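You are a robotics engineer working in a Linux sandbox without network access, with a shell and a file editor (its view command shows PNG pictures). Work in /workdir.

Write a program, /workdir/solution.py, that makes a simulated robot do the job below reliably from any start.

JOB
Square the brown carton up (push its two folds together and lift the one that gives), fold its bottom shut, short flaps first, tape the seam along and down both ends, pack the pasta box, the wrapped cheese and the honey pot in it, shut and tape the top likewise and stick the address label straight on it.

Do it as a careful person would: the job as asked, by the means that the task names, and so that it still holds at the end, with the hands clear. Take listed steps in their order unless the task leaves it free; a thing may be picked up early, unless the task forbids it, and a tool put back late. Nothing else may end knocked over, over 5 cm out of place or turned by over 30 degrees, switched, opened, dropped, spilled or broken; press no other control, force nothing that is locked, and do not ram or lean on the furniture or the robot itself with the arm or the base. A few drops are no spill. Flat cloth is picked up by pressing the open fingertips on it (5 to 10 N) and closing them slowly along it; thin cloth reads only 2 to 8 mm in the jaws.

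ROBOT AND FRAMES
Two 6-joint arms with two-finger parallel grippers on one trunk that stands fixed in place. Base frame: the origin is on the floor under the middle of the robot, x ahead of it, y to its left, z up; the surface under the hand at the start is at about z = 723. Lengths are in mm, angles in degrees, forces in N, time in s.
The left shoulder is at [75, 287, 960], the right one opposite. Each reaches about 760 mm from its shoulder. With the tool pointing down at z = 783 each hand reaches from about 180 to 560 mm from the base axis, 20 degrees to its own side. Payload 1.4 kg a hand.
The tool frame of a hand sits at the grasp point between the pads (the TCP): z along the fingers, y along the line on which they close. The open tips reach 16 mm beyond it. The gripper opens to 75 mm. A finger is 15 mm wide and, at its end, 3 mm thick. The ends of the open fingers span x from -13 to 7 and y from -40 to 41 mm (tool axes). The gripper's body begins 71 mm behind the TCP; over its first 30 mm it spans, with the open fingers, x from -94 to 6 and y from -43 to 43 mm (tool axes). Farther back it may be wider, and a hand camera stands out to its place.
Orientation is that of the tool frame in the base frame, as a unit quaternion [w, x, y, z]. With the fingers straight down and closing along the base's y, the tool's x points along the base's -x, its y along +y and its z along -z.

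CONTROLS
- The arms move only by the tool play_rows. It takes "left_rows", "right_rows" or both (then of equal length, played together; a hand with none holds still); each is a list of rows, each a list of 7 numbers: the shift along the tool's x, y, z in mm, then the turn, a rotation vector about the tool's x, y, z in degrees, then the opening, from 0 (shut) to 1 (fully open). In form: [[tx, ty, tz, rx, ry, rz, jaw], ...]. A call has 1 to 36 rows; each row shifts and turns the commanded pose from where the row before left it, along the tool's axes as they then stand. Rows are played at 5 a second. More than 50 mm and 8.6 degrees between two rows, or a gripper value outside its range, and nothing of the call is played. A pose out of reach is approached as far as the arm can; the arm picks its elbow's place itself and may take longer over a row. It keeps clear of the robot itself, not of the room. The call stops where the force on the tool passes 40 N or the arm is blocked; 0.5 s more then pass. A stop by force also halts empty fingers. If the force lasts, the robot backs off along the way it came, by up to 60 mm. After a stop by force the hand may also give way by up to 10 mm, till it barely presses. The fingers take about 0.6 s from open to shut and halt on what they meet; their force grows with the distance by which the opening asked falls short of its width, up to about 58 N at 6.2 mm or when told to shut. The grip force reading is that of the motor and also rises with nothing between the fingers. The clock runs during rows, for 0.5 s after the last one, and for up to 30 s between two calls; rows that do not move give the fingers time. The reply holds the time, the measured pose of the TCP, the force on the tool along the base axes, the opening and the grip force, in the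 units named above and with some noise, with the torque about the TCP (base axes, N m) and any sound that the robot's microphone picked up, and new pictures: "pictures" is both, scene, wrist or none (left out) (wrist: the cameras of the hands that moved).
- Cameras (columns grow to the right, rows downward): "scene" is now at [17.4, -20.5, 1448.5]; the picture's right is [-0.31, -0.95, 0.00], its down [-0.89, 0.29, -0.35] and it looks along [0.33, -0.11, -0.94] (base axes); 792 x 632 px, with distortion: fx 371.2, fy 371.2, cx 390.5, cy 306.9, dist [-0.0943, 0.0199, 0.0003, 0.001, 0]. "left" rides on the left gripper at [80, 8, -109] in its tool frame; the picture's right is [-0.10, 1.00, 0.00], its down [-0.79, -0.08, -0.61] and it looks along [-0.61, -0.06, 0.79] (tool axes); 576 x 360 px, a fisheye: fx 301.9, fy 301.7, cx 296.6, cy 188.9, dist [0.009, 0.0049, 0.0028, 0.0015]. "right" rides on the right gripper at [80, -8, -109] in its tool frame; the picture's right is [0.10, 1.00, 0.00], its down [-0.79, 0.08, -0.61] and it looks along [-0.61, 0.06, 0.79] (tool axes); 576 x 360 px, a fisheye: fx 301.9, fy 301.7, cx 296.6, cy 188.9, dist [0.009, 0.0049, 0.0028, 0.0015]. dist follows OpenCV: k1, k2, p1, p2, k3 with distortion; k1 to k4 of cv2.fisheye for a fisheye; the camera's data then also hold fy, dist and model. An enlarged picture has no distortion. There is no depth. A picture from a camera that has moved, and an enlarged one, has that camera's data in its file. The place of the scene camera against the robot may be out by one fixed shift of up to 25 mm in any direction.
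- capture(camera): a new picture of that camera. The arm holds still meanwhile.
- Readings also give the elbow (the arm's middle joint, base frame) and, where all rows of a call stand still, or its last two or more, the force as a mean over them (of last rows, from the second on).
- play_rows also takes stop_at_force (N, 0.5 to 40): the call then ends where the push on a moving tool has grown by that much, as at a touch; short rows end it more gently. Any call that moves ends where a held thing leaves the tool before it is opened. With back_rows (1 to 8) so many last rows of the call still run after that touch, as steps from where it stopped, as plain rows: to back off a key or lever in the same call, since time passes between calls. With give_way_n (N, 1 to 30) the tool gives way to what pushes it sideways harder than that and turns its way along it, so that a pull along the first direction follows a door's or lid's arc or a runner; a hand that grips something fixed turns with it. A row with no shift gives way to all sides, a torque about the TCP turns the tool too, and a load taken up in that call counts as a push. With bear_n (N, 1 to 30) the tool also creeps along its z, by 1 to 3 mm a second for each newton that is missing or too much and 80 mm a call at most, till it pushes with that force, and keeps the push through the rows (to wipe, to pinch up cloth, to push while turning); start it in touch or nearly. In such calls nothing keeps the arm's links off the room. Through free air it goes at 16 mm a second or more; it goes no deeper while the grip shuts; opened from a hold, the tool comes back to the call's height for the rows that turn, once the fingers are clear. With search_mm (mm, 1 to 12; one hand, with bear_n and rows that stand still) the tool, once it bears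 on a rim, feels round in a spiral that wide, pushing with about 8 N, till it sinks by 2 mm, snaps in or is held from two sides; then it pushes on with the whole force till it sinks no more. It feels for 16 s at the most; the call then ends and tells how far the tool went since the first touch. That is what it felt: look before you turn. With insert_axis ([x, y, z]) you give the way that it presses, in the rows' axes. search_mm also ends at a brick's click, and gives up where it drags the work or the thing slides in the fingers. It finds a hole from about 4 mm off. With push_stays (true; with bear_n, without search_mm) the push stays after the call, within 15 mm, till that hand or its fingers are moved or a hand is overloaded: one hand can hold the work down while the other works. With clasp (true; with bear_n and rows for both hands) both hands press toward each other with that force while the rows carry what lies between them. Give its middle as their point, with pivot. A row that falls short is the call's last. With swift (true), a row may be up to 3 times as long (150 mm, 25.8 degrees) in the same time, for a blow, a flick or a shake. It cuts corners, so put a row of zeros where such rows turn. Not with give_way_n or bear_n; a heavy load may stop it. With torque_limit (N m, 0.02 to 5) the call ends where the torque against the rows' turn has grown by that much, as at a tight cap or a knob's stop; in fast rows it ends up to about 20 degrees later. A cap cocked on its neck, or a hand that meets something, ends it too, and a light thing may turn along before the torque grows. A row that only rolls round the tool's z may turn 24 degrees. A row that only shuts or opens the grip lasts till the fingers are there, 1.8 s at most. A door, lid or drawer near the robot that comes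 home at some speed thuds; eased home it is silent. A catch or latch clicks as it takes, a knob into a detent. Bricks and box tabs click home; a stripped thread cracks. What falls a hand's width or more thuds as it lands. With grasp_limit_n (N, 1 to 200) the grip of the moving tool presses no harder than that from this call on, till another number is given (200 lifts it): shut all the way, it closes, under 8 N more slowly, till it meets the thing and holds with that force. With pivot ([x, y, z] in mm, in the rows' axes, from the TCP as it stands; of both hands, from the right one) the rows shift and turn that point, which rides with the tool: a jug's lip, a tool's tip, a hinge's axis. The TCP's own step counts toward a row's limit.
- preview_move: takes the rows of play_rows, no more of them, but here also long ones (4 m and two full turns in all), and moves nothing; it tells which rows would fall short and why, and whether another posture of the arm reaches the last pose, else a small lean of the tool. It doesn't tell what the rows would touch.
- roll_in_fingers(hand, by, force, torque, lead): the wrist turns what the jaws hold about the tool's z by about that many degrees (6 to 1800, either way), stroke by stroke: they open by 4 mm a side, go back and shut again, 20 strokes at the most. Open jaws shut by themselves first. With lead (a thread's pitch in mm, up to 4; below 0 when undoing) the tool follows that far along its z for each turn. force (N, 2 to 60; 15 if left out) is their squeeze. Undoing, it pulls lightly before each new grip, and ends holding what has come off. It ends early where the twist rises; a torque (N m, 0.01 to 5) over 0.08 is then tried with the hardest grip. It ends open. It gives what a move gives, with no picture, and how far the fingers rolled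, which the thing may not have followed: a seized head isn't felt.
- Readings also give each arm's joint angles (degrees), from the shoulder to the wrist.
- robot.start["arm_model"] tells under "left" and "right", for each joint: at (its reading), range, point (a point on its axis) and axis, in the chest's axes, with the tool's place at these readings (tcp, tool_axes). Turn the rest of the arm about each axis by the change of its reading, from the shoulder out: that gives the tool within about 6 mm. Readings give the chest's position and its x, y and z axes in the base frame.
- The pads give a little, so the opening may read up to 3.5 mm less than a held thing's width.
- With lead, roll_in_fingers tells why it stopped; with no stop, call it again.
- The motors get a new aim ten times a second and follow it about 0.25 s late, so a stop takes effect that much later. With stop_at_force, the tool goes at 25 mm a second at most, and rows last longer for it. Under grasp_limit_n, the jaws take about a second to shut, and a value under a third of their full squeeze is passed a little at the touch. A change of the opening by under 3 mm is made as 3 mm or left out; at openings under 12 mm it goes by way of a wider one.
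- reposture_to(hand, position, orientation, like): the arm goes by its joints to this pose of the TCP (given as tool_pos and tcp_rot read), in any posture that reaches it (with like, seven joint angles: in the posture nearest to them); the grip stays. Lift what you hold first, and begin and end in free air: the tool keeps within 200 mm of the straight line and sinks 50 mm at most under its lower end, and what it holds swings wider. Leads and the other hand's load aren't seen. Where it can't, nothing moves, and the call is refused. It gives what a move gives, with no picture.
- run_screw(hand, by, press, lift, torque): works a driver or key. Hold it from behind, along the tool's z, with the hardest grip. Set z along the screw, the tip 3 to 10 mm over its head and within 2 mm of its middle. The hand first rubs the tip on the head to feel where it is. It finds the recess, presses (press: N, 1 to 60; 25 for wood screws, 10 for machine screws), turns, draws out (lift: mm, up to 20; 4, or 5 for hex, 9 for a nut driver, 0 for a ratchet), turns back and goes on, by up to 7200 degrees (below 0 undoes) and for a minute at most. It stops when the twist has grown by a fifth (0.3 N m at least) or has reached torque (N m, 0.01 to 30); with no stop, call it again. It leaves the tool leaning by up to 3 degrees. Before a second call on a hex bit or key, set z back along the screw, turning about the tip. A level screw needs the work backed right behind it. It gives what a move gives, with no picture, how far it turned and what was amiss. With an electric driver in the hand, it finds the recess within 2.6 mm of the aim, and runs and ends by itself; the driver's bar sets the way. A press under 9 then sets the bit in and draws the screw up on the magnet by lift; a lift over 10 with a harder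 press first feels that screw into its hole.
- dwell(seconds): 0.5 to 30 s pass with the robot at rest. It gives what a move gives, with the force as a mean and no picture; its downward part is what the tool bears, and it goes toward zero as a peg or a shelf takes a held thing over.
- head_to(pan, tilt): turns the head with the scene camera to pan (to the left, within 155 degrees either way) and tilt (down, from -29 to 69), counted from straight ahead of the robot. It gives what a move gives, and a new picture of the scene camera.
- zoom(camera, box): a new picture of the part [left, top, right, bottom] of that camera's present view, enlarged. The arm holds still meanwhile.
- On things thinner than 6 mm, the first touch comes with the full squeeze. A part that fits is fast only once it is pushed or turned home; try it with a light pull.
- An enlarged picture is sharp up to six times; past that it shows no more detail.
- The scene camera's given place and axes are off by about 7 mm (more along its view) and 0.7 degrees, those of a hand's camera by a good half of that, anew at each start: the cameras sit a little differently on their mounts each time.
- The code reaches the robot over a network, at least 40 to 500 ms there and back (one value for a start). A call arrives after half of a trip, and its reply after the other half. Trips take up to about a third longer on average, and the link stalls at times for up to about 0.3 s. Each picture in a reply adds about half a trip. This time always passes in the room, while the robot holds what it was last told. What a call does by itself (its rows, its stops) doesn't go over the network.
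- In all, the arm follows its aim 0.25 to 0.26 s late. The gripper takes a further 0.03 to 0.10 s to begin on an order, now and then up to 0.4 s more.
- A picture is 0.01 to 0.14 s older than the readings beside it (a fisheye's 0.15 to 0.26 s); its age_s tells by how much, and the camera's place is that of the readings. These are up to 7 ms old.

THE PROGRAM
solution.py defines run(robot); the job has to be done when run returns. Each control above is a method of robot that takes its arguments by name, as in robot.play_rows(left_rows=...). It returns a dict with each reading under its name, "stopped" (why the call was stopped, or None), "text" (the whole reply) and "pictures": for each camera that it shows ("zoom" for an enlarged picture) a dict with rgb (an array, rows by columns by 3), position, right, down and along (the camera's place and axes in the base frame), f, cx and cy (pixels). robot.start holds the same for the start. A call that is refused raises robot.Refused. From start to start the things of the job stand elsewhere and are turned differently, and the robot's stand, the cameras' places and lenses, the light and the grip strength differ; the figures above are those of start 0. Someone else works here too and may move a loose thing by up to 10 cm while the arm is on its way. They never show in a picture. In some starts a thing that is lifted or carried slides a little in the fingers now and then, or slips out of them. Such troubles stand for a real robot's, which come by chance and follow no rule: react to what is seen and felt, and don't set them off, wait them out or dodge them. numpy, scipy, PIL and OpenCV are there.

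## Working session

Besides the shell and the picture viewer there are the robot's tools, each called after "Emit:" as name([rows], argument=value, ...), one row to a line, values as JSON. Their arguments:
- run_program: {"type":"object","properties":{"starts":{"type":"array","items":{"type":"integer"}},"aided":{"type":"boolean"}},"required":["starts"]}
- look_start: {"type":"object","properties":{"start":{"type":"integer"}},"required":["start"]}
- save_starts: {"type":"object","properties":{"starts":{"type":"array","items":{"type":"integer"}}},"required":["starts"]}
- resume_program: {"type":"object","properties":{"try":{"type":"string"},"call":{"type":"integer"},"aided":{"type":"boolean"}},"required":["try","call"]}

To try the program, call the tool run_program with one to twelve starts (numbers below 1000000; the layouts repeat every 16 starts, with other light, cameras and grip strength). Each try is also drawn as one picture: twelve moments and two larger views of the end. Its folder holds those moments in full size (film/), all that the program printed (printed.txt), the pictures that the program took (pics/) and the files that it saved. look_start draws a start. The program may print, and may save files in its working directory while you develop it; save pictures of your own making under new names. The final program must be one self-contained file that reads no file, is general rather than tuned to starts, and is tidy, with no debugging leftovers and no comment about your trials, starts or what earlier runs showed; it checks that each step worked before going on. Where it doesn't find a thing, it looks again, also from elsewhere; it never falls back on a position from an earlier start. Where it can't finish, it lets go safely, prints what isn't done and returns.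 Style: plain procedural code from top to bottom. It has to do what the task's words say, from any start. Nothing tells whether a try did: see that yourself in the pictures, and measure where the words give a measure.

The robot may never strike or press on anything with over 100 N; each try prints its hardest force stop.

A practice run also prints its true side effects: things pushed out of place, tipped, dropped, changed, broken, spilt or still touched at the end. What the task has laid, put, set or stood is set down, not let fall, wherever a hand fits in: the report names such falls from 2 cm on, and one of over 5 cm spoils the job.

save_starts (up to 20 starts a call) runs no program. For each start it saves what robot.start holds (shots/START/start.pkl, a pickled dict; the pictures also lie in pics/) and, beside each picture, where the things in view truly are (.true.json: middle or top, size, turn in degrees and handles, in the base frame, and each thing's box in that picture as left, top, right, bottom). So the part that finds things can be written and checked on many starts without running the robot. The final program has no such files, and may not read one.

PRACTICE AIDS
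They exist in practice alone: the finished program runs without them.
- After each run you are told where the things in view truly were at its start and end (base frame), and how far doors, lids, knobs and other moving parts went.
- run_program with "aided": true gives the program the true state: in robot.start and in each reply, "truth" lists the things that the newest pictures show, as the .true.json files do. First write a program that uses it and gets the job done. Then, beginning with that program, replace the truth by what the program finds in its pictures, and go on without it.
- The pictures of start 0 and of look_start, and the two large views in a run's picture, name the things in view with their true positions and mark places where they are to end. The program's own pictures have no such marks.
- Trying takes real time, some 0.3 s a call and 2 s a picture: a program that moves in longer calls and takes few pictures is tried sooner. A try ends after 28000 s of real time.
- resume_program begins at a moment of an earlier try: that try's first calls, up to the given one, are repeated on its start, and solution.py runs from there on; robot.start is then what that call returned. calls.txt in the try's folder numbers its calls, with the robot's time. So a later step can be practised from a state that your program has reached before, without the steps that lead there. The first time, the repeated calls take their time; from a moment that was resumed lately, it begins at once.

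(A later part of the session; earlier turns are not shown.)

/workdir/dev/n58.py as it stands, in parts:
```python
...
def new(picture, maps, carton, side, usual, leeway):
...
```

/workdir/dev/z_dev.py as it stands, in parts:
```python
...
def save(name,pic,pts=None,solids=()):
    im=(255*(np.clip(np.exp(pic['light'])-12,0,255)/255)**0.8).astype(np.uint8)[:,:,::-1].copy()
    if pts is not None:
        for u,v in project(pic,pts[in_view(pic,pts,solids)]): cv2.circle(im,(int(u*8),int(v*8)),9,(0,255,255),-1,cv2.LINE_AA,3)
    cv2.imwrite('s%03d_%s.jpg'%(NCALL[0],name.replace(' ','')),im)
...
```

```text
truly, at the end (base frame, mm): brown carton middle [369.0, 32.0, 729.0], turned -84.0 degrees; pasta box middle [402.0, 359.0, 750.0], turned 169.0 degrees; brown carton inside top [325.0, 24.0, 811.0], turned -84.0 degrees; wrapped cheese middle [282.0, 271.0, 740.0], turned 165.0 degrees; address label middle [539.0, 347.0, 795.0], turned -113.0 degrees; red tape gun middle [305.0, -147.0, 763.0], turned -22.0 degrees; brown carton back bottom flap middle [295.0, -137.0, 733.0], turned to 0.3 degrees (shut 90.0, open 0.0); brown carton right bottom flap middle [303.0, -176.0, 725.0], turned to 0.1 degrees (shut 90.0, open 0.0); brown carton back wall middle [386.0, -128.0, 733.0], turned to 178.0 degrees (shut 90.0, open 0.0); brown carton front bottom flap middle [279.0, 22.0, 730.0], turned to 1.0 degrees (shut 90.0, open 0.0); brown carton back top flap middle [477.0, -118.0, 733.0], turned to 0.3 degrees (shut 90.0, open 0.0); brown carton left bottom flap middle [278.0, 62.0, 738.0], turned to -1.0 degrees (shut 90.0, open 0.0); brown carton left wall middle [365.0, 71.0, 737.0], turned to 2.0 degrees (shut 90.0, open 0.0); brown carton front top flap middle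 [460.0, 41.0, 729.0], turned to 0.2 degrees (shut 90.0, open 0.0); brown carton left top flap middle [452.0, 80.0, 737.0], turned to 0.0 degrees (shut 90.0, open 0.0); label feeder middle [563.0, 337.0, 757.0], turned -113.0 degrees
truly, parts that move: brown carton back bottom flap turns from 90 (shut) to 0 (open) degrees: 0 at the start, 0 to 0.3 on the way, 0.3 at the end; brown carton front bottom flap turns from 90 (shut) to 0 (open) degrees: 0 at the start, 0 to 1 on the way, 1 at the end; brown carton left bottom flap turns from 90 (shut) to 0 (open) degrees: 0 at the start, -1 to 0 on the way, -1 at the end; brown carton back wall turns from 90 (shut) to 0 (open) degrees: 178 at the start, 178 to 178 on the way, 178 at the end; brown carton left wall turns from 90 (shut) to 0 (open) degrees: 2 at the start, 2 to 2 on the way, 2 at the end; brown carton back top flap turns from 90 (shut) to 0 (open) degrees: 0 at the start, 0 to 0.3 on the way, 0.3 at the end; brown carton front top flap turns from 90 (shut) to 0 (open) degrees: 0 at the start, 0 to 0.2 on the way, 0.2 at the end; brown carton left top flap turns from 90 (shut) to 0 (open) degrees: 0 at the start, 0 to 0 on the way, 0 at the end

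start 7: the program ran to its end; ended at 327 s after 159 calls; force stops 0; side effects: parcel pasta was dropped, not set down; parcel cheese was dropped, not set down; parcel honey was dropped, not set down; pasta box was let fall 7 cm into its place; wrapped cheese was let fall 9 cm into its place; honey pot was let fall 7 cm into its place; picture: runs/113_start7/film.png
truly, at the start (base frame, mm): brown carton middle [317.0, 16.0, 725.0], turned -84.0 degrees; pasta box middle [403.0, 271.0, 750.0], turned 16.0 degrees; brown carton inside top [273.0, 11.0, 806.0], turned -84.0 degrees; wrapped cheese middle [271.0, 322.0, 740.0], turned -164.0 degrees; honey pot middle [339.0, -452.0, 751.0], turned 59.0 degrees; address label middle [564.0, 333.0, 795.0], turned -112.0 degrees; brown carton back wall middle [334.0, -143.0, 734.0], turned to 178.0 degrees (shut 90.0, open 0.0); brown carton back bottom flap middle [243.0, -153.0, 734.0], turned to 0.0 degrees (shut 90.0, open 0.0); brown carton back top flap middle [425.0, -133.0, 734.0], turned to 0.0 degrees (shut 90.0, open 0.0); brown carton left top flap middle [400.0, 65.0, 731.0], turned to 0.0 degrees (shut 90.0, open 0.0); brown carton left wall middle [313.0, 56.0, 731.0], turned to 2.0 degrees (shut 90.0, open 0.0); brown carton front bottom flap middle [226.0, 6.0, 725.0], turned to 0.0 degrees (shut 90.0, open 0.0); brown carton front top flap middle [408.0, 26.0, 725.0], turned to 0.0 degrees (shut 90.0, open 0.0); brown carton left bottom flap middle [226.0, 47.0, 731.0], turned to 0.0 degrees (shut 90.0, open 0.0); red tape gun middle [408.0, -320.0, 749.0], turned 0.0 degrees; label feeder middle [588.0, 324.0, 757.0], turned -112.0 degrees
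truly, at the end (base frame, mm): brown carton middle [317.0, 17.0, 725.0], turned -84.0 degrees; pasta box middle [416.0, 272.0, 775.0], turned -60.0 degrees; brown carton inside top [273.0, 12.0, 806.0], turned -84.0 degrees; wrapped cheese middle [277.0, 312.0, 740.0], turned 174.0 degrees; honey pot middle [361.0, -451.0, 751.0], turned 45.0 degrees; address label middle [564.0, 333.0, 795.0], turned -112.0 degrees; label feeder middle [588.0, 324.0, 757.0], turned -112.0 degrees; brown carton right wall middle [338.0, -182.0, 728.0], turned to 2.0 degrees (shut 90.0, open 0.0); brown carton right bottom flap middle [251.0, -191.0, 728.0], turned to 0.6 degrees (shut 90.0, open 0.0)
truly, parts that move: brown carton back wall turns from 90 (shut) to 0 (open) degrees: 178 at the start, 178 to 178 on the way, 178 at the end; brown carton back bottom flap turns from 90 (shut) to 0 (open) degrees: 0 at the start, -0.3 to 0 on the way, -0.3 at the end; brown carton back top flap turns from 90 (shut) to 0 (open) degrees: 0 at the start, 0 to 0.4 on the way, 0.4 at the end; brown carton left top flap turns from 90 (shut) to 0 (open) degrees: 0 at the start, 0 to 0 on the way, 0 at the end; brown carton left wall turns from 90 (shut) to 0 (open) degrees: 2 at the start, 2 to 2 on the way, 2 at the end; brown carton front bottom flap turns from 90 (shut) to 0 (open) degrees: 0 at the start, 0 to 0.2 on the way, 0.2 at the end; brown carton front top flap turns from 90 (shut) to 0 (open) degrees: 0 at the start, 0 to 0.1 on the way, 0.1 at the end; brown carton left bottom flap turns from 90 (shut) to 0 (open) degrees: 0 at the start, 0 to 0 on the way, -0 at the end

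start 8: the program ran to its end; ended at 264 s after 159 calls; force stops 0; side effects: parcel cheese on the floor; parcel cheese was dropped, not set down; wrapped cheese was let fall 77 cm into its place; honey pot was let fall 4 cm into its place; picture: runs/113_start8/film.png
truly, at the start (base frame, mm): pasta box middle [392.0, 477.0, 750.0], turned -6.0 degrees; brown carton inside top [460.0, 115.0, 806.0], turned -90.0 degrees; wrapped cheese middle [414.0, 325.0, 740.0], turned -175.0 degrees; honey pot middle [376.0, -453.0, 751.0], turned 50.0 degrees; address label middle [630.0, 350.0, 795.0], turned -90.0 degrees; brown carton left bottom flap middle [418.0, 155.0, 731.0], turned to 0.0 degrees (shut 90.0, open 0.0); brown carton back bottom flap middle [414.0, -45.0, 734.0], turned to 0.0 degrees (shut 90.0, open 0.0); brown carton front bottom flap middle [414.0, 115.0, 725.0], turned to 0.0 degrees (shut 90.0, open 0.0); brown carton left wall middle [505.0, 155.0, 731.0], turned to 2.0 degrees (shut 90.0, open 0.0); brown carton back wall middle [505.0, -45.0, 734.0], turned to 178.0 degrees (shut 90.0, open 0.0); brown carton left top flap middle [592.0, 155.0, 731.0], turned to 0.0 degrees (shut 90.0, open 0.0); brown carton front top flap middle [596.0, 115.0, 725.0], turned to 0.0 degrees (shut 90.0, open 0.0); label feeder middle [656.0, 350.0, 757.0], turned -90.0 degrees; brown carton back top flap middle [596.0, -45.0, 734.0], turned to 0.0 degrees (shut 90.0, open 0.0); red tape gun middle [509.0, -270.0, 749.0], turned 0.0 degrees
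truly, at the end (base frame, mm): brown carton middle [505.0, 115.0, 729.0], turned -90.0 degrees; pasta box middle [397.0, 478.0, 750.0], turned -8.0 degrees; brown carton inside top [461.0, 113.0, 811.0], turned -90.0 degrees; wrapped cheese middle [159.0, 339.0, 20.0], turned 168.0 degrees; honey pot middle [404.0, -470.0, 751.0], turned 43.0 degrees; address label middle [630.0, 350.0, 795.0], turned -90.0 degrees
truly, parts that move: brown carton left bottom flap turns from 90 (shut) to 0 (open) degrees: 0 at the start, -0.9 to 0 on the way, -0.9 at the end; brown carton back bottom flap turns from 90 (shut) to 0 (open) degrees: 0 at the start, 0 to 0.9 on the way, 0.9 at the end; brown carton front bottom flap turns from 90 (shut) to 0 (open) degrees: 0 at the start, 0 to 1 on the way, 1 at the end; brown carton left wall turns from 90 (shut) to 0 (open) degrees: 2 at the start, 2 to 2 on the way, 2 at the end; brown carton back wall turns from 90 (shut) to 0 (open) degrees: 178 at the start, 178 to 178 on the way, 178 at the end; brown carton left top flap turns from 90 (shut) to 0 (open) degrees: 0 at the start, 0 to 0 on the way, 0 at the end; brown carton front top flap turns from 90 (shut) to 0 (open) degrees: 0 at the start, 0 to 0 on the way, 0 at the end; brown carton back top flap turns from 90 (shut) to 0 (open) degrees: 0 at the start, 0 to 0.1 on the way, 0.1 at the end

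start 10: the program ran to its end; ended at 273 s after 160 calls; force stops 0; side effects: parcel pasta was dropped, not set down; parcel honey was dropped, not set down; pasta box was let fall 7 cm into its place; honey pot was let fall 6 cm into its place; picture: runs/113_start10/film.png
truly, at the start (base frame, mm): pasta box middle [517.0, 396.0, 750.0], turned 133.0 degrees; brown carton inside top [407.0, 114.0, 806.0], turned -91.0 degrees; wrapped cheese middle [321.0, 364.0, 740.0], turned 144.0 degrees; honey pot middle [398.0, -456.0, 751.0], turned 46.0 degrees; address label middle [665.0, 279.0, 795.0], turned -112.0 degrees; brown carton back bottom flap middle [356.0, -45.0, 734.0], turned to 0.0 degrees (shut 90.0, open 0.0); brown carton front bottom flap middle [360.0, 115.0, 725.0], turned to 0.0 degrees (shut 90.0, open 0.0); brown carton back wall middle [448.0, -47.0, 734.0], turned to 178.0 degrees (shut 90.0, open 0.0); brown carton left bottom flap middle [365.0, 155.0, 731.0], turned to 0.0 degrees (shut 90.0, open 0.0); brown carton left wall middle [452.0, 153.0, 731.0], turned to 2.0 degrees (shut 90.0, open 0.0); brown carton back top flap middle [539.0, -50.0, 734.0], turned to 0.0 degrees (shut 90.0, open 0.0); brown carton front top flap middle [543.0, 110.0, 725.0], turned to 0.0 degrees (shut 90.0, open 0.0); brown carton left top flap middle [540.0, 150.0, 731.0], turned to 0.0 degrees (shut 90.0, open 0.0); red tape gun middle [443.0, -330.0, 749.0], turned 4.0 degrees
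truly, at the end (base frame, mm): brown carton middle [450.0, 113.0, 729.0], turned -91.0 degrees; pasta box middle [521.0, 414.0, 750.0], turned -179.0 degrees; brown carton inside top [406.0, 111.0, 811.0], turned -91.0 degrees; wrapped cheese middle [372.0, 309.0, 740.0], turned -136.0 degrees; honey pot middle [427.0, -454.0, 746.0], turned 124.0 degrees; address label middle [665.0, 279.0, 795.0], turned -112.0 degrees
truly, parts that move: brown carton back bottom flap turns from 90 (shut) to 0 (open) degrees: 0 at the start, 0 to 0.4 on the way, 0.4 at the end; brown carton front bottom flap turns from 90 (shut) to 0 (open) degrees: 0 at the start, 0 to 0.1 on the way, 0.1 at the end; brown carton back wall turns from 90 (shut) to 0 (open) degrees: 178 at the start, 178 to 178 on the way, 178 at the end; brown carton left bottom flap turns from 90 (shut) to 0 (open) degrees: 0 at the start, 0 to 0.2 on the way, 0.2 at the end; brown carton left wall turns from 90 (shut) to 0 (open) degrees: 2 at the start, 2 to 2 on the way, 2 at the end; brown carton back top flap turns from 90 (shut) to 0 (open) degrees: 0 at the start, 0 to 0.2 on the way, 0.2 at the end; brown carton front top flap turns from 90 (shut) to 0 (open) degrees: 0 at the start, 0 to 0.1 on the way, 0.1 at the end; brown carton left top flap turns from 90 (shut) to 0 (open) degrees: 0 at the start, 0 to 0 on the way, 0 at the end

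start 12: the program ran to its end; ended at 268 s after 161 calls; force stops 0; side effects: parcel pasta was dropped, not set down; parcel cheese was dropped, not set down; pasta box was let fall 10 cm into its place; wrapped cheese was let fall 7 cm into its place; honey pot was let fall 5 cm into its place; picture: runs/113_start12/film.png
truly, at the start (base frame, mm): brown carton middle [450.0, 67.0, 725.0], turned -87.0 degrees; pasta box middle [507.0, 426.0, 750.0], turned 89.0 degrees; brown carton inside top [406.0, 65.0, 806.0], turned -87.0 degrees; wrapped cheese middle [390.0, 324.0, 740.0], turned -136.0 degrees; honey pot middle [480.0, -476.0, 751.0], turned -87.0 degrees; address label middle [664.0, 313.0, 795.0], turned -95.0 degrees; brown carton left bottom flap middle [361.0, 102.0, 731.0], turned to 0.0 degrees (shut 90.0, open 0.0); brown carton left wall middle [448.0, 107.0, 731.0], turned to 2.0 degrees (shut 90.0, open 0.0); brown carton front bottom flap middle [359.0, 62.0, 725.0], turned to 0.0 degrees (shut 90.0, open 0.0); brown carton back bottom flap middle [368.0, -97.0, 734.0], turned to 0.0 degrees (shut 90.0, open 0.0); brown carton left top flap middle [535.0, 112.0, 731.0], turned to 0.0 degrees (shut 90.0, open 0.0); brown carton back wall middle [459.0, -92.0, 734.0], turned to 178.0 degrees (shut 90.0, open 0.0); brown carton front top flap middle [541.0, 72.0, 725.0], turned to 0.0 degrees (shut 90.0, open 0.0); brown carton back top flap middle [550.0, -88.0, 734.0], turned to 0.0 degrees (shut 90.0, open 0.0); label feeder middle [689.0, 310.0, 757.0], turned -95.0 degrees; red tape gun middle [489.0, -322.0, 749.0], turned 0.0 degrees
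truly, at the end (base frame, mm): brown carton middle [451.0, 67.0, 726.0], turned -87.0 degrees; pasta box middle [573.0, 399.0, 750.0], turned 37.0 degrees; brown carton inside top [407.0, 65.0, 807.0], turned -87.0 degrees; wrapped cheese middle [341.0, 293.0, 740.0], turned -144.0 degrees; honey pot middle [506.0, -474.0, 751.0], turned -102.0 degrees; address label middle [664.0, 313.0, 795.0], turned -95.0 degrees; red tape gun middle [435.0, -214.0, 773.0], turned -98.0 degrees
truly, parts that move: brown carton left bottom flap turns from 90 (shut) to 0 (open) degrees: 0 at the start, 0 to 0.2 on the way, 0.2 at the end; brown carton left wall turns from 90 (shut) to 0 (open) degrees: 2 at the start, 2 to 2 on the way, 2 at the end; brown carton front bottom flap turns from 90 (shut) to 0 (open) degrees: 0 at the start, 0 to 0 on the way, 0 at the end; brown carton back bottom flap turns from 90 (shut) to 0 (open) degrees: 0 at the start, 0 to 0.2 on the way, 0.2 at the end; brown carton left top flap turns from 90 (shut) to 0 (open) degrees: 0 at the start, 0 to 0 on the way, 0 at the end; brown carton back wall turns from 90 (shut) to 0 (open) degrees: 178 at the start, 178 to 178 on the way, 178 at the end; brown carton front top flap turns from 90 (shut) to 0 (open) degrees: 0 at the start, 0 to 0.1 on the way, 0.1 at the end; brown carton back top flap turns from 90 (shut) to 0 (open) degrees: 0 at the start, 0 to 0.2 on the way, 0.2 at the end

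start 15: the program ran to its end; ended at 331 s after 157 calls; force stops 0; side effects: parcel pasta was dropped, not set down; parcel cheese was dropped, not set down; parcel honey was dropped, not set down; pasta box was let fall 7 cm into its place; wrapped cheese was let fall 12 cm into its place; honey pot was let fall 8 cm into its place; picture: runs/113_start15/film.png
truly, at the start (base frame, mm): pasta box middle [294.0, 333.0, 750.0], turned 56.0 degrees; brown carton inside top [389.0, 115.0, 806.0], turned -98.0 degrees; wrapped cheese middle [317.0, 467.0, 740.0], turned -90.0 degrees; honey pot middle [435.0, -445.0, 751.0], turned 113.0 degrees; address label middle [511.0, 359.0, 795.0], turned -82.0 degrees; brown carton back bottom flap middle [322.0, -37.0, 734.0], turned to 0.0 degrees (shut 90.0, open 0.0); brown carton left bottom flap middle [352.0, 160.0, 731.0], turned to 0.0 degrees (shut 90.0, open 0.0); brown carton back wall middle [412.0, -49.0, 734.0], turned to 178.0 degrees (shut 90.0, open 0.0); brown carton front bottom flap middle [343.0, 121.0, 725.0], turned to 0.0 degrees (shut 90.0, open 0.0); brown carton left wall middle [439.0, 149.0, 731.0], turned to 2.0 degrees (shut 90.0, open 0.0); label feeder middle [537.0, 363.0, 757.0], turned -82.0 degrees; brown carton back top flap middle [503.0, -62.0, 734.0], turned to 0.0 degrees (shut 90.0, open 0.0); brown carton left top flap middle [526.0, 137.0, 731.0], turned to 0.0 degrees (shut 90.0, open 0.0); brown carton front top flap middle [524.0, 97.0, 725.0], turned to 0.0 degrees (shut 90.0, open 0.0); red tape gun middle [429.0, -296.0, 749.0], turned -1.0 degrees
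truly, at the end (base frame, mm): pasta box middle [328.0, 333.0, 750.0], turned 35.0 degrees; brown carton inside top [391.0, 121.0, 806.0], turned -98.0 degrees; wrapped cheese middle [334.0, 436.0, 740.0], turned -135.0 degrees; honey pot middle [470.0, -454.0, 746.0], turned 66.0 degrees; address label middle [511.0, 359.0, 795.0], turned -82.0 degrees; red tape gun middle [319.0, -287.0, 747.0], turned 147.0 degrees; label feeder middle [537.0, 363.0, 757.0], turned -82.0 degrees
truly, parts that move: brown carton back bottom flap turns from 90 (shut) to 0 (open) degrees: 0 at the start, -0.7 to 0.1 on the way, -0.7 at the end; brown carton left bottom flap turns from 90 (shut) to 0 (open) degrees: 0 at the start, -0.4 to 0 on the way, -0.4 at the end; brown carton back wall turns from 90 (shut) to 0 (open) degrees: 178 at the start, 178 to 178 on the way, 178 at the end; brown carton front bottom flap turns from 90 (shut) to 0 (open) degrees: 0 at the start, 0 to 0.8 on the way, 0.4 at the end; brown carton left wall turns from 90 (shut) to 0 (open) degrees: 2 at the start, 2 to 2 on the way, 2 at the end; brown carton back top flap turns from 90 (shut) to 0 (open) degrees: 0 at the start, 0 to 0.4 on the way, 0.2 at the end; brown carton left top flap turns from 90 (shut) to 0 (open) degrees: 0 at the start, 0 to 0 on the way, 0 at the end; brown carton front top flap turns from 90 (shut) to 0 (open) degrees: 0 at the start, 0 to 0 on the way, 0 at the end
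```

```bash
cd /workdir && grep -h "^TR\|CRASH" runs/113_*/log.txt | cut -c1-140; grep -h "dropped honey" runs/113_start2/log.txt; python3 - <<'E'
from PIL import Image,ImageDraw
import glob
o=Image.new('RGB',(12*160,3*128+2*256))
for i,s in enumerate((0,1,2,3,4,5,6,7,8,10,12,15)):
    for j,k in enumerate(('pas','wra','hon','tap')):
        f=glob.glob(f'/workdir/runs/113_start{s}/s*_{k}.jpg')
        if not f: continue
        im=Image.open(f[0])
        if j<3: w,h=im.size; im=im.crop((w*.15,h*.15,w*.85,h*.85)).resize((160,128),Image.LANCZOS); p=(160*i,128*j)
        else: im=im.resize((320,256),Image.LANCZOS); p=(320*(i%6),384+256*(i//6))
        ImageDraw.Draw(im).text((2,2),str(s),fill=(255,255,0)); o.paste(im,p)
o.save('/workdir/pics/m.png')
E
grep -A7 "RETRY pack 759" runs/104_start32/log.txt | cut -c1-170;  grep -B4 -A7 "RETRY pack 479" runs/109_start67/log.txt | cut -c1-170
```

```text
TR wrapped cheese stopped in row 7 (left hand): the force on the tool passed its limit at 48 N (the readings are from after the stop); the c
TR tape gun a pose was out of reach
TR tape gun the right hand has lost its hold
TR tape gun a pose was out of reach
TR wrapped cheese the left hand has lost its hold
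TR tape gun a pose was out of reach
CRASH Traceback (most recent call last):
TR pasta box the left hand has lost its hold
dropped honey pot {'centre': [478.0, -386.0, 746.0], 'size': [52.0, 52.0, 63.0], 'yaw': 120.0, 'tilt': 90, 'foot_top_z': [719.0, 773.0]}
RETRY pack 759 the left hand has lost its hold
  fail #760 | [403. -20. 776.] yaw 10 wall 90 B 99 90 90 90 T 1 -1 -23 -27
Trouble while pack: the left hand has lost its hold.
  carton #766 [408. -22. 776.] yaw 9 sh -0 [ -2.  -1. -22. -31.] 0.78 0.78 c1.00 | [403. -20. 776.] yaw 10 wall 90 B 99 90 90 90 T 1 -1 -23 -27
  carton #767 [408. -22. 776.] yaw 10 sh -0 [ -2.  -1. -23. -30.] 0.78 0.78 c1.00 | [403. -20. 776.] yaw 10 wall 90 B 99 90 90 90 T 1 -1 -23 -27
  inside wrapped cheese [-14.9 -12.7 -43. ] 0.7 0.44 0.02 82 ('true', ([-121.,  201.,  -36.]), 14, 0)
  saw wrapped 1 [254. 156.] 24 err [ 4. -1.] 0 0.53 0.74 82
  grasp wrapped cheese 24.3 -5 -8 2.8
  down [-0. -0. -2.]
  grip #474 51.4 [ 1. -1. -1.] 16.6 | [421.  30. 776.] yaw 15 wall 88 B 90 90 90 90 T -2 -1 -29 -26
  held lifted #477 in hand [ 7.  6. 15.] model [11.  0.  9.] tilt 0 [-1. -0. -1.] 51.4 ('true', ([-117., -402.,   54.]), -7, 0)
  TEXT 478 heard: thud | stopped in row 14 (right hand): the held thing left the tool; the commanded pose is now the measured one
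RETRY pack 479 the right hand has lost its hold
  fail #480 [ 3.  2. -2.] [0. 0. 0.] [ 0. -0. -0.] [-0. -0. -1.] | [421.  30. 776.] yaw 15 wall 88 B 90 90 90 90 T -2 -1 -29 -26
Trouble while pack: the right hand has lost its hold.
  carton #487 [421.  26. 776.] yaw 14 sh -2 [ -1.  -3. -28. -29.] 0.83 0.83 c1.00 | [421.  30. 776.] yaw 15 wall 88 B 90 90 90 90 T -2 -1 -29 -26
  carton #488 [421.  26. 776.] yaw 14 sh -2 [ -1.  -3. -28. -29.] 0.84 0.84 c1.00 | [421.  30. 776.] yaw 15 wall 88 B 90 90 90 90 T -2 -1 -29 -26
  inside honey pot [ 45.1  18.6 -43. ] -14.3 0.27 0.26 51 ('true', ([ -67., -455.,  -24.]), -85, 180)
  saw honey p 1 [ 465. -434.] 0 err [-10.  -7.] 0 0.39 0.87 52
  grasp honey pot 0 46 0 35.6
```

View /workdir/pics/m.png

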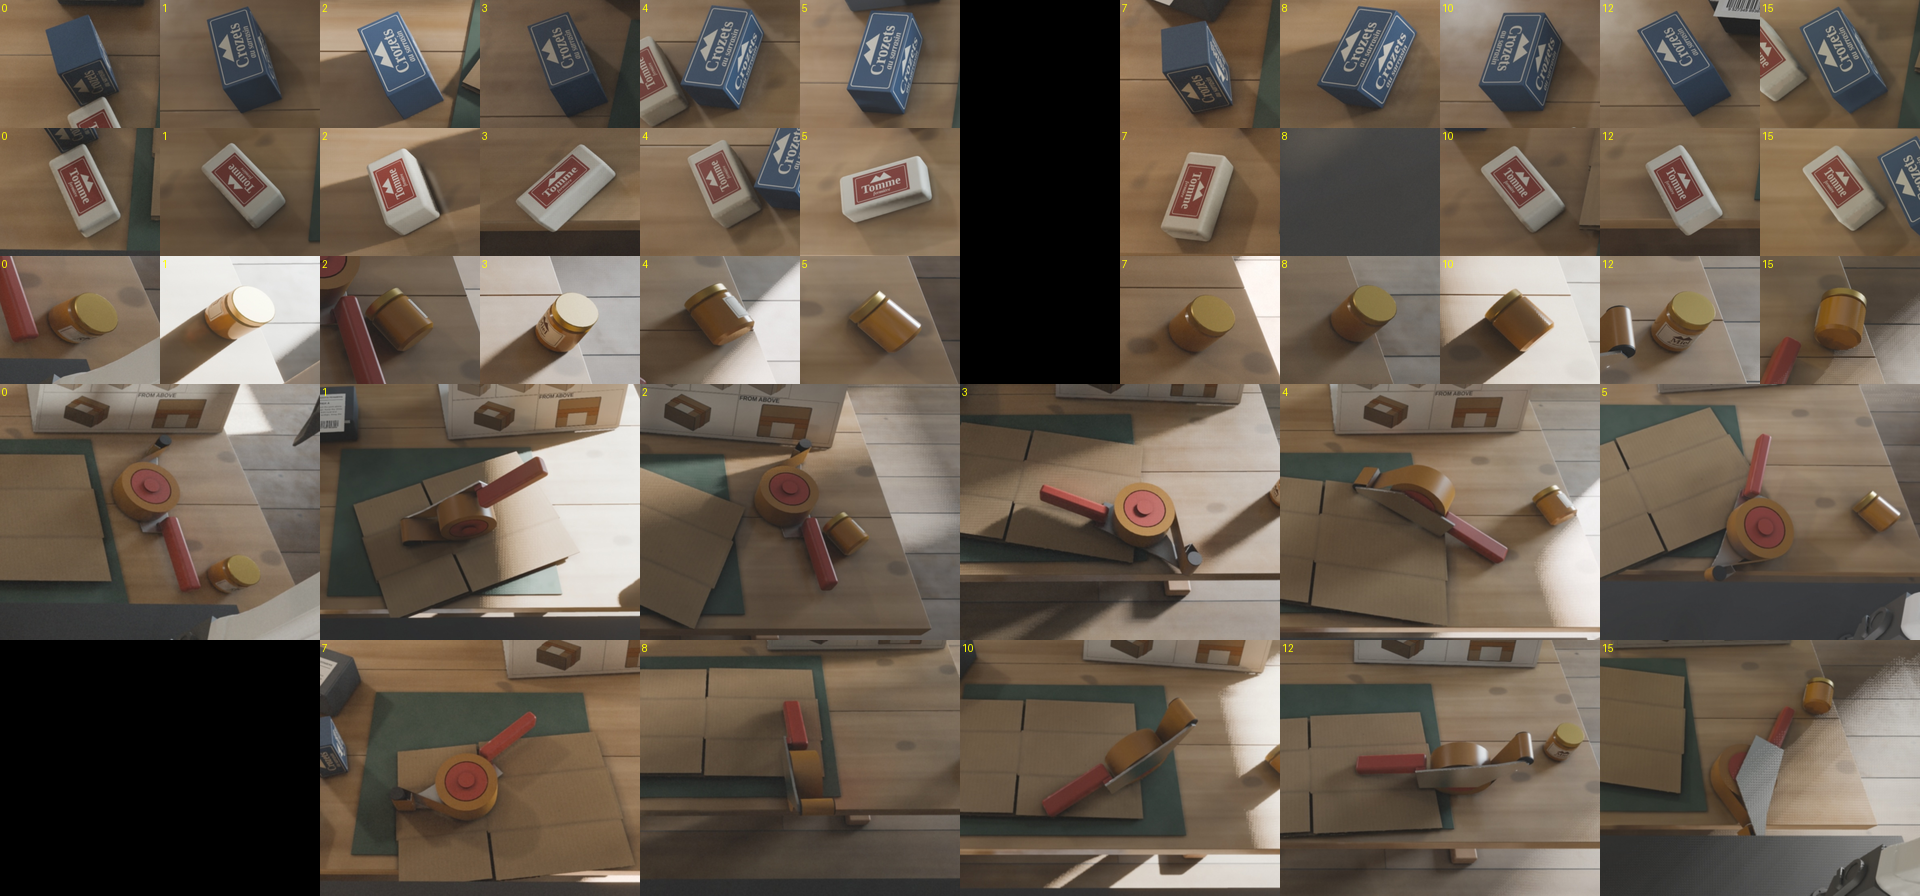

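```bash
cd /workdir && ls src dev | head -150 && wc -l src/*.py
```

```text
dev:
b.py
cal.pkl
cl.py
ed.py
fitk.py
fold.py
gunlib.py
hubs.pkl
k1.py
kin.py
lib.py
lint.py
m.py
mat.pkl
mk.py
mock.py
n1.py
n10.py
n11.py
n12.py
n13.py
n14.py
n15.py
n16.py
n17.py
n18.py
n19.py
n2.py
n20.py
n21.py
n22.py
n3.py
n30.py
n31.py
n32.py
n33.py
n4.py
n40.py
n41.py
n42.py
n43.py
n44.py
n45.py
n46.py
n47.py
n48.py
n49.py
n5.py
n50.py
n51.py
n52.py
n53.py
n54.py
n55.py
n56.py
n57.py
n58.py
n6.py
n60.py
n61.py
n62.py
n7.py
n70.py
n71.py
n8.py
n80.py
n81.py
n82.py
n83.py
n84.py
n85.py
n9.py
new.py
off.py
pk.py
prof.pkl
rp.py
s1.py
s10.py
s11.py
s12.py
s13.py
s14.py
s15.py
s16.py
s17.py
s18.py
s19.py
s2.py
s20.py
s21.py
s22.py
s23.py
s24.py
s25.py
s26.py
s3.py
s4.py
s5.py
s6.py
s7.py
s8.py
s9.py
scenes.pkl
su.py
sum.py
t1.py
t10.py
t11.py
t12.py
t13.py
t14.py
t15.py
t16.py
t17.py
t18.py
t19.py
t2.py
t20.py
t21.py
t22.py
t23.py
t24.py
t25.py
t26.py
t27.py
t28.py
t28b.py
t29.py
t3.py
t30.py
t31.py
t32.py
t33.py
t34.py
t35.py
t36.py
t37.py
t38.py
t39.py
t4.py
t40.py
t41.py
t42.py
t43.py
t44.py
t45.py
t5.py
t6.py
   187 src/a_geometry.py
   346 src/b_motion.py
   302 src/c_seeing.py
   146 src/d_calibrate.py
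   154 src/e_carton.py
   145 src/f_look.py
   231 src/g_square.py
   156 src/h_turn.py
    99 src/i_flaps.py
   302 src/j_tape.py
    70 src/k_flip.py
   200 src/l_pack.py
    39 src/m_top.py
   107 src/n_label.py
    74 src/y_run.py
  2558 total
```

```bash
cd /workdir && cat src/l_pack.py src/y_run.py
```

```text
# ---------------------------------------------------------------- packing

FLOOR = 10 - HEIGHT / 2 - BOARD / 2
# For each of the goods: its hand, its size, its weight, how hard and how far below its top it is gripped,
# the hand's pitches, its place in the carton (along and across), and the roll that keeps the hand off the wall there.
GOODS = {"pasta box": {"hand": "left", "size": vec(110, 52, 60), "weight": 2.0, "grip": 14, "depth": 8, "pitches": (12, 18, 6, 0), "slot": (24, -34), "roll": 12},
         "wrapped cheese": {"hand": "left", "size": vec(100, 50, 40), "weight": 1.5, "grip": 6, "depth": 7, "pitches": (10, 5, 0, -5), "slot": (-2, 20), "roll": 0},
         "honey pot": {"hand": "right", "size": vec(52, 52, 63), "weight": 1.5, "grip": 15, "depth": 16, "pitches": (46, 40), "slot": (86, 22), "roll": 0}}


def spread_flaps():
    """Bends the long flaps outward, out of the hands' way."""
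    def finger(hand, side, angle):
        axes = pointing(hand, 15, np.interp(angle, (-60, 0), (14, 8)), 0, yaw_of(carton))
        return flap_way(carton, side, angle, 62, axes, np.interp(angle, (-30, 0), (4, 0)), sense=-1)

    sides = {"left": LEFT, "right": RIGHT}
    for _ in range(3):
        carton = WORLD["carton"]
        for hand, side in sides.items():
            travel(hand, shifted(finger(hand, side, 17), 50 * Z), rest=0)
        check_place()
        settle(*SIDE, within=3)
        move({hand: [finger(hand, side, angle) for angle in (17, 0, -15, -30, -45, -58)] for hand, side in sides.items()}, mm=12)
        #D tell('spread', off('left'), off('right'))
        wait(10)
        move({hand: [shifted(finger(hand, side, angle), up * Z, push=0 * Z) for angle, up in ((-40, 0), (-10, 5), (-10, 60))]
              for hand, side in sides.items()}, mm=15)
        if look_at_carton({**carton, "upper": vec(0, 0, -30, -30)}, flaps=(4, 4, 15, 15))["upper"][2:].max() < -20:
            return
    raise Trouble("the long flaps do not stay apart")


def grasp_way(name, thing, yaw, pitch, roll):
    goods = GOODS[name]
    return way(thing["place"] + Z * (goods["size"][2] - goods["depth"]), pointing(goods["hand"], pitch, roll, 0, yaw), JAW_SPAN, TCP)


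def best_grasp(name, thing):
    """The heading, pitch and roll that give the hand most room at a thing."""
    hand, (length, width, _) = GOODS[name]["hand"], GOODS[name]["size"]
    yaws = thing["yaw"] + vec(-180, 0, 180) if length > width else np.arange(-105, 46, 15)
    solids = surroundings(but=name) + carton_solids()
    choices = [(yaw, pitch, roll) for roll in (0, 8, -8, 16, -16, 24, -24) for pitch in GOODS[name]["pitches"] for yaw in sorted(yaws, key=abs)]
    return choose(choices, lambda c: ease(hand, [drawn_back(grasp_way(name, thing, *c), *back) for back in ((0, 0), (65, 15))], solids) - abs(c[2]) / 8, 5)


def nudge_clear(name, thing, worth):
    """Pushes a thing along the table, if that gives the hand more room at it; tells whether it did."""
    hand, size = GOODS[name]["hand"], GOODS[name]["size"]
    solids = surroundings(but=name) + carton_solids()

    def ways(face, distance, spin, pitch):
        ahead, back = turn(Z * (thing["yaw"] + 90 * face)) @ X, size[face % 2] / 2
        axes = pointing(hand, pitch, yaw=wrapped(heading(ahead) + spin))
        return [way(thing["place"] + ahead * (along - back) + Z * up, axes, 0)
                for along, up in ((-28, 100), (-28, 16), (distance - 8, 16), (distance - 28, 24), (distance - 28, 100))]

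    def gain(push):
        shift = turn(Z * (thing["yaw"] + 90 * push[0])) @ X * push[1]
        points = placed(name, thing["place"] + shift, thing["axes"])[0]
        if gap_to_solids(np.column_stack([points, np.zeros(len(points))]), solids) < 5 or points[:, 0].min() < WORLD["mat"][0] - 180:
            return -np.inf
        return min(best_grasp(name, {**thing, "place": thing["place"] + shift})[1], 2 + stance_for(push)[1]) - worth

    def stance_for(push):
        return choose(list(itertools.product((90, -90, 0, 180), (0, 15, -15))), lambda stance: ease(hand, ways(*push, *stance), solids), 4)

    push, value = choose([(face, distance) for distance in (35, 60, 90) for face in range(4)], gain, 5 - worth)
    #D print('  nudge', push, value)
    if value < 3:
        return False
    path = ways(*push, *stance_for(push)[0])
    travel(hand, path[0], rest=1.2)
    if confirmed(hand, name):
        settle(hand, within=2)
        move({hand: path[1:]}, mm=9)
    return True


def pick_up(name):
    """Takes one of the goods from the table; tells whether it is in the hand."""
    goods, thing = GOODS[name], find_thing(name)
    hand, (length, width, height) = goods["hand"], goods["size"]
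    (yaw, pitch, roll), worth = best_grasp(name, thing)
    #D print('  grasp', name, yaw, pitch, roll, worth)
    if worth < 2 and nudge_clear(name, thing, worth):
        return False
    if worth < -4:
        raise Trouble(f"the fingers find no room at the {name}")
    over = drawn_back(grasp_way(name, thing, yaw, pitch, roll), 65, 15)
    travel(hand, over, rest=1.2)
    thing = confirmed(hand, name)
    if not thing:
        return False
    grasp = grasp_way(name, thing, yaw, pitch, roll)
    move({hand: [drawn_back(grasp, 25, 12)]}, mm=12, rest=0.4)
    settle(hand, within=1.5)
    if not confirmed(hand, name):
        move({hand: [over]}, mm=12)
        return False
    move({hand: [grasp]}, mm=8, rest=0.4)
    #D print('  down', off(hand))
    if lag(hand)[2] < 6 and norm(lag(hand)) < 11:
        settle(hand, within=2)
        move({hand: [aim(hand, jaw=0)]}, grasp_limit_n=goods["grip"], rest=1.2)
    #D tell('grip', read_gap(hand), off(hand), LINK['reading'][hand + '_finger_force'])
    if abs(read_gap(hand) - width + 1) > 5 + abs(roll) / 3:
        move({hand: [aim(hand, jaw=JAW_SPAN)]}, rest=0.8)
        move({hand: [over]}, mm=12)
        return False
    own = pointing(hand, pitch).T
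    foot = own @ (turn(-Z * yaw) @ (thing["place"] - where(hand, TCP)) * (1, 0, 1))
    balls = np.array([(x, 0, z, 27) for x in np.linspace(-1, 1, 4) * (length / 2 - 22) for z in (22, height - 22)])
    ARM[hand]["load"] = {"name": name, "weight": goods["weight"], "middle": foot + own @ Z * height / 2, "balls": carried(balls, foot, own),
                         "pose": (foot, own), "up": Z @ own.T}
    WORLD["homes"][name] = {**WORLD["things"].pop(name), "axes": turn(Z * yaw)}
    lifts = [[aim(hand, aside + up * Z) for up in (8, 45, 80)] for aside in (0 * X, -15 * X, 15 * X, -15 * Y, 15 * Y)]
    move({hand: [aim(hand, 8 * Z)] + choose(lifts, lambda lift: ease(hand, lift, surroundings()), 3)[0]}, mm=10, rest=0.4)
    #D held(name, 'lifted')
    return True


def slot_way(name, up=0, back=0):
    """The hand with one of the goods over its place on the carton's floor. The thing may tilt a little for the hand's sake."""
    goods, carton = GOODS[name], WORLD["carton"]
    foot, own = ARM[goods["hand"]]["load"]["pose"]
    pitch, aloft = np.clip(goods["pitches"][0] - np.degrees(np.arcsin(own[2, 0])), -8, 8), np.interp(up, (70, 185), (0, 14))
    tilt = turn(-X * SIDE[goods["hand"]] * (goods["roll"] + aloft)) @ turn(-Y * (pitch + aloft / 2))
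    place = vec(*goods["slot"], FLOOR) + vec(-back, 0, up + np.abs(tilt[2, :2]) @ goods["size"][:2] / 2)
    return way(carton["middle"] + carton["axes"] @ place, carton["axes"] @ tilt @ own.T, 0, foot)


def put_in(name):
    hand, back = GOODS[name]["hand"], max(GOODS[name]["slot"][0] - 60, 0)
    travel(hand, slot_way(name, 185, back))
    track_carton(WORLD["carton"])
    #D held(name, 'aloft')
    path = [slot_way(name, 185, back), slot_way(name, 100, back), slot_way(name, 70)]
    move({hand: path[1:]}, mm=14, rest=0.4)
    settle(hand, within=1.5)
    #D held(name, 'over')
    move({hand: [slot_way(name, 12)]}, mm=9, rest=0.4)
    #D held(name, 'near')
    if norm(lag(hand)) < 6:
        settle(hand, within=2.5)
    move({hand: [slot_way(name, -1)]}, mm=4, rest=0.4)
    ARM[hand]["load"], jaw = None, GOODS[name]["size"][1] + 9
    move({hand: [aim(hand)]}, rest=0.2)
    #D tell('low', off(hand), force(hand), read_gap(hand), in_carton(name))
    move({hand: [aim(hand, jaw=jaw)]}, rest=0.8)
    move({hand: [{**point, "jaw": jaw} for point in path[::-1]]}, mm=14)


def seen_inside(name):
    """One of the goods as it lies in the carton, or nothing if it isn't seen near its place there."""
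    carton = look_at_carton(flaps=(4, 4, 6, 6))
    slot = carton["middle"] + carton["axes"] @ vec(*GOODS[name]["slot"], FLOOR)
    yaws = yaw_of(carton) + np.arange(-18, 19, 6) if len(ZONES[name][2]) > 1 else [0]
    thing = locate(scene_picture(slot + 50 * Z, 140), name, slot, 36, yaws, 4, slot[2], boards(carton).values())
    #D print('  inside', name, (thing['place'] - carton['middle']) @ carton['axes'], thing['yaw'] - yaw_of(carton), '%.2f %.2f' % (thing['share'], thing['colour']), thing['count'], in_carton(name)); shot('in', slot, 170)
    return thing if likeness(thing) > 0.5 else None


def push_to_wall(pasta):
    """Slides the pasta box against the right wall, which leaves room for the fingers beside it."""
    carton = WORLD["carton"]
    along, across, _ = (pasta["place"] - carton["middle"]) @ carton["axes"]

    def finger(across, up, newtons=0):
        place = carton["middle"] + carton["axes"] @ vec(np.clip(along, 12, 32), across, FLOOR + up)
        return way(place, pointing("left", 12, 14, 0, yaw_of(carton)), 0, vec(-1, -3, 16), -newtons * carton["axes"][:, 1])

    travel("left", finger(across + 44, 190))
    move({"left": [finger(across + 44, 18)]}, mm=16, rest=0.4)
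    move({"left": [finger(-27, 18, 2)]}, mm=6, rest=0.4)
    #D tell('pushed', off('left'), in_carton('pasta box'))
    move({"left": [finger(-8, 25), finger(0, 190)]}, mm=16)


def pack_one(name):
    thing = seen_inside(name) if name in WORLD["fallen"] else None
    for _ in range(6):
        if not thing and pick_up(name):
            put_in(name)
            thing = seen_inside(name)
        if thing:
            return thing
    raise Trouble(f"the {name} does not get into the carton")


def pack():
    if WORLD["carton"]["upper"][2:].max() > -20:
        spread_flaps()
    for name in GOODS:
        if name not in WORLD["placed"]:
            thing = pack_one(name)
            WORLD["placed"].append(name)
            if name == "pasta box":
                push_to_wall(thing)
# ---------------------------------------------------------------- the job

STEPS = (("measuring the arms", calibrate), ("finding the things", survey), ("squaring the carton up", square_up),
         ("standing it up", stand_up), ("folding its bottom shut", fold_bottom), ("taping its bottom", tape_seam),
         ("turning it over", turn_over), ("packing it", pack), ("folding its top shut", fold_top), ("taping its top", tape_seam),
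         ("sticking the label on", stick_label))


def back_off(hand):
    """Ends a hand's push, lets go of a flap, and takes the hand up."""
    arm = ARM[hand]
    if arm["load"] and arm["load"]["weight"] and read_gap(hand) < 12:
        WORLD["fallen"].add(arm["load"]["name"])
        arm["load"] = None
    jaw = 0 if arm["load"] else read_gap(hand) + 15 * (read_gap(hand) > 0.8)
    arm["trim"], here = np.zeros(6), way_at(hand, read_joints(hand), jaw)
    play({hand: [here]}, rest=0.8)
    if here["place"][2] < 960:
        lifts = [drawn_back(here, back, up) for up in (100, 60, 25) for back in (15, 50)]
        move({hand: [choose(lifts, lambda lift: ease(hand, [lift]), 1)[0]]}, mm=12)


def let_go():
    """Frees both hands after some trouble, and sets down what they hold."""
    for action, hand in itertools.product((back_off, put_back, park), ("right", "left")):
        if action is not put_back or ARM[hand]["load"] and ARM[hand]["load"]["weight"]:
            try:
                action(hand)
            except Trouble as trouble:
                print(f"Trouble while letting go: {trouble}.")


def look_again():
    """Finds the carton after some trouble, whatever has become of it."""
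    carton = WORLD["carton"]
    if carton and is_lying(carton) and max(*carton["upper"], *carton["lower"]) < 45:
        hold = hold_at(base_of(carton), yaw_of(carton))
        look_at_carton(shear=8, flaps=3, or_else=[lying_tube(hold, angle) for angle in range(4, 110, 12)], anyhow=True)
    elif carton and is_shut(carton) and not is_lying(carton):
        tops = [{**carton, "upper": upper} for upper in ((SHUT, AJAR) if WORLD["laid"] < np.inf else (AJAR, SHUT))]
        look_at_carton(tops[0], flaps=0, or_else=tops[1:], anyhow=True)
    elif carton:
        look_at_carton(shear=8, flaps=0 if is_shut(carton) else 20, anyhow=True)


def carry_out(what, step):
    """Does a step of the job, and takes it up again after trouble; tells whether it got done."""
    for attempt in range(5):
        try:
            if attempt:
                look_again()
            step()
            return True
        except Trouble as trouble:
            #D troubled(step, trouble)
            print(f"Trouble while {what}: {trouble}.")
            let_go()
    return False


def begin(robot):
    LINK.update(robot=robot, reading=robot.start)
    for hand in SIDE:
        ARM[hand].update(errors=USUAL_ERRORS, trim=np.zeros(6), load=None, aim={"jaw": JAW_SPAN, "at": TIP})
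        take_over(hand)


def run(robot):
    begin(robot)
    for number, (what, step) in enumerate(STEPS):
        if not carry_out(what, step):
            print("Not done: " + ", ".join(what for what, _ in STEPS[number:]) + ".")
            return
    print("The carton is packed, taped and labelled.")
```

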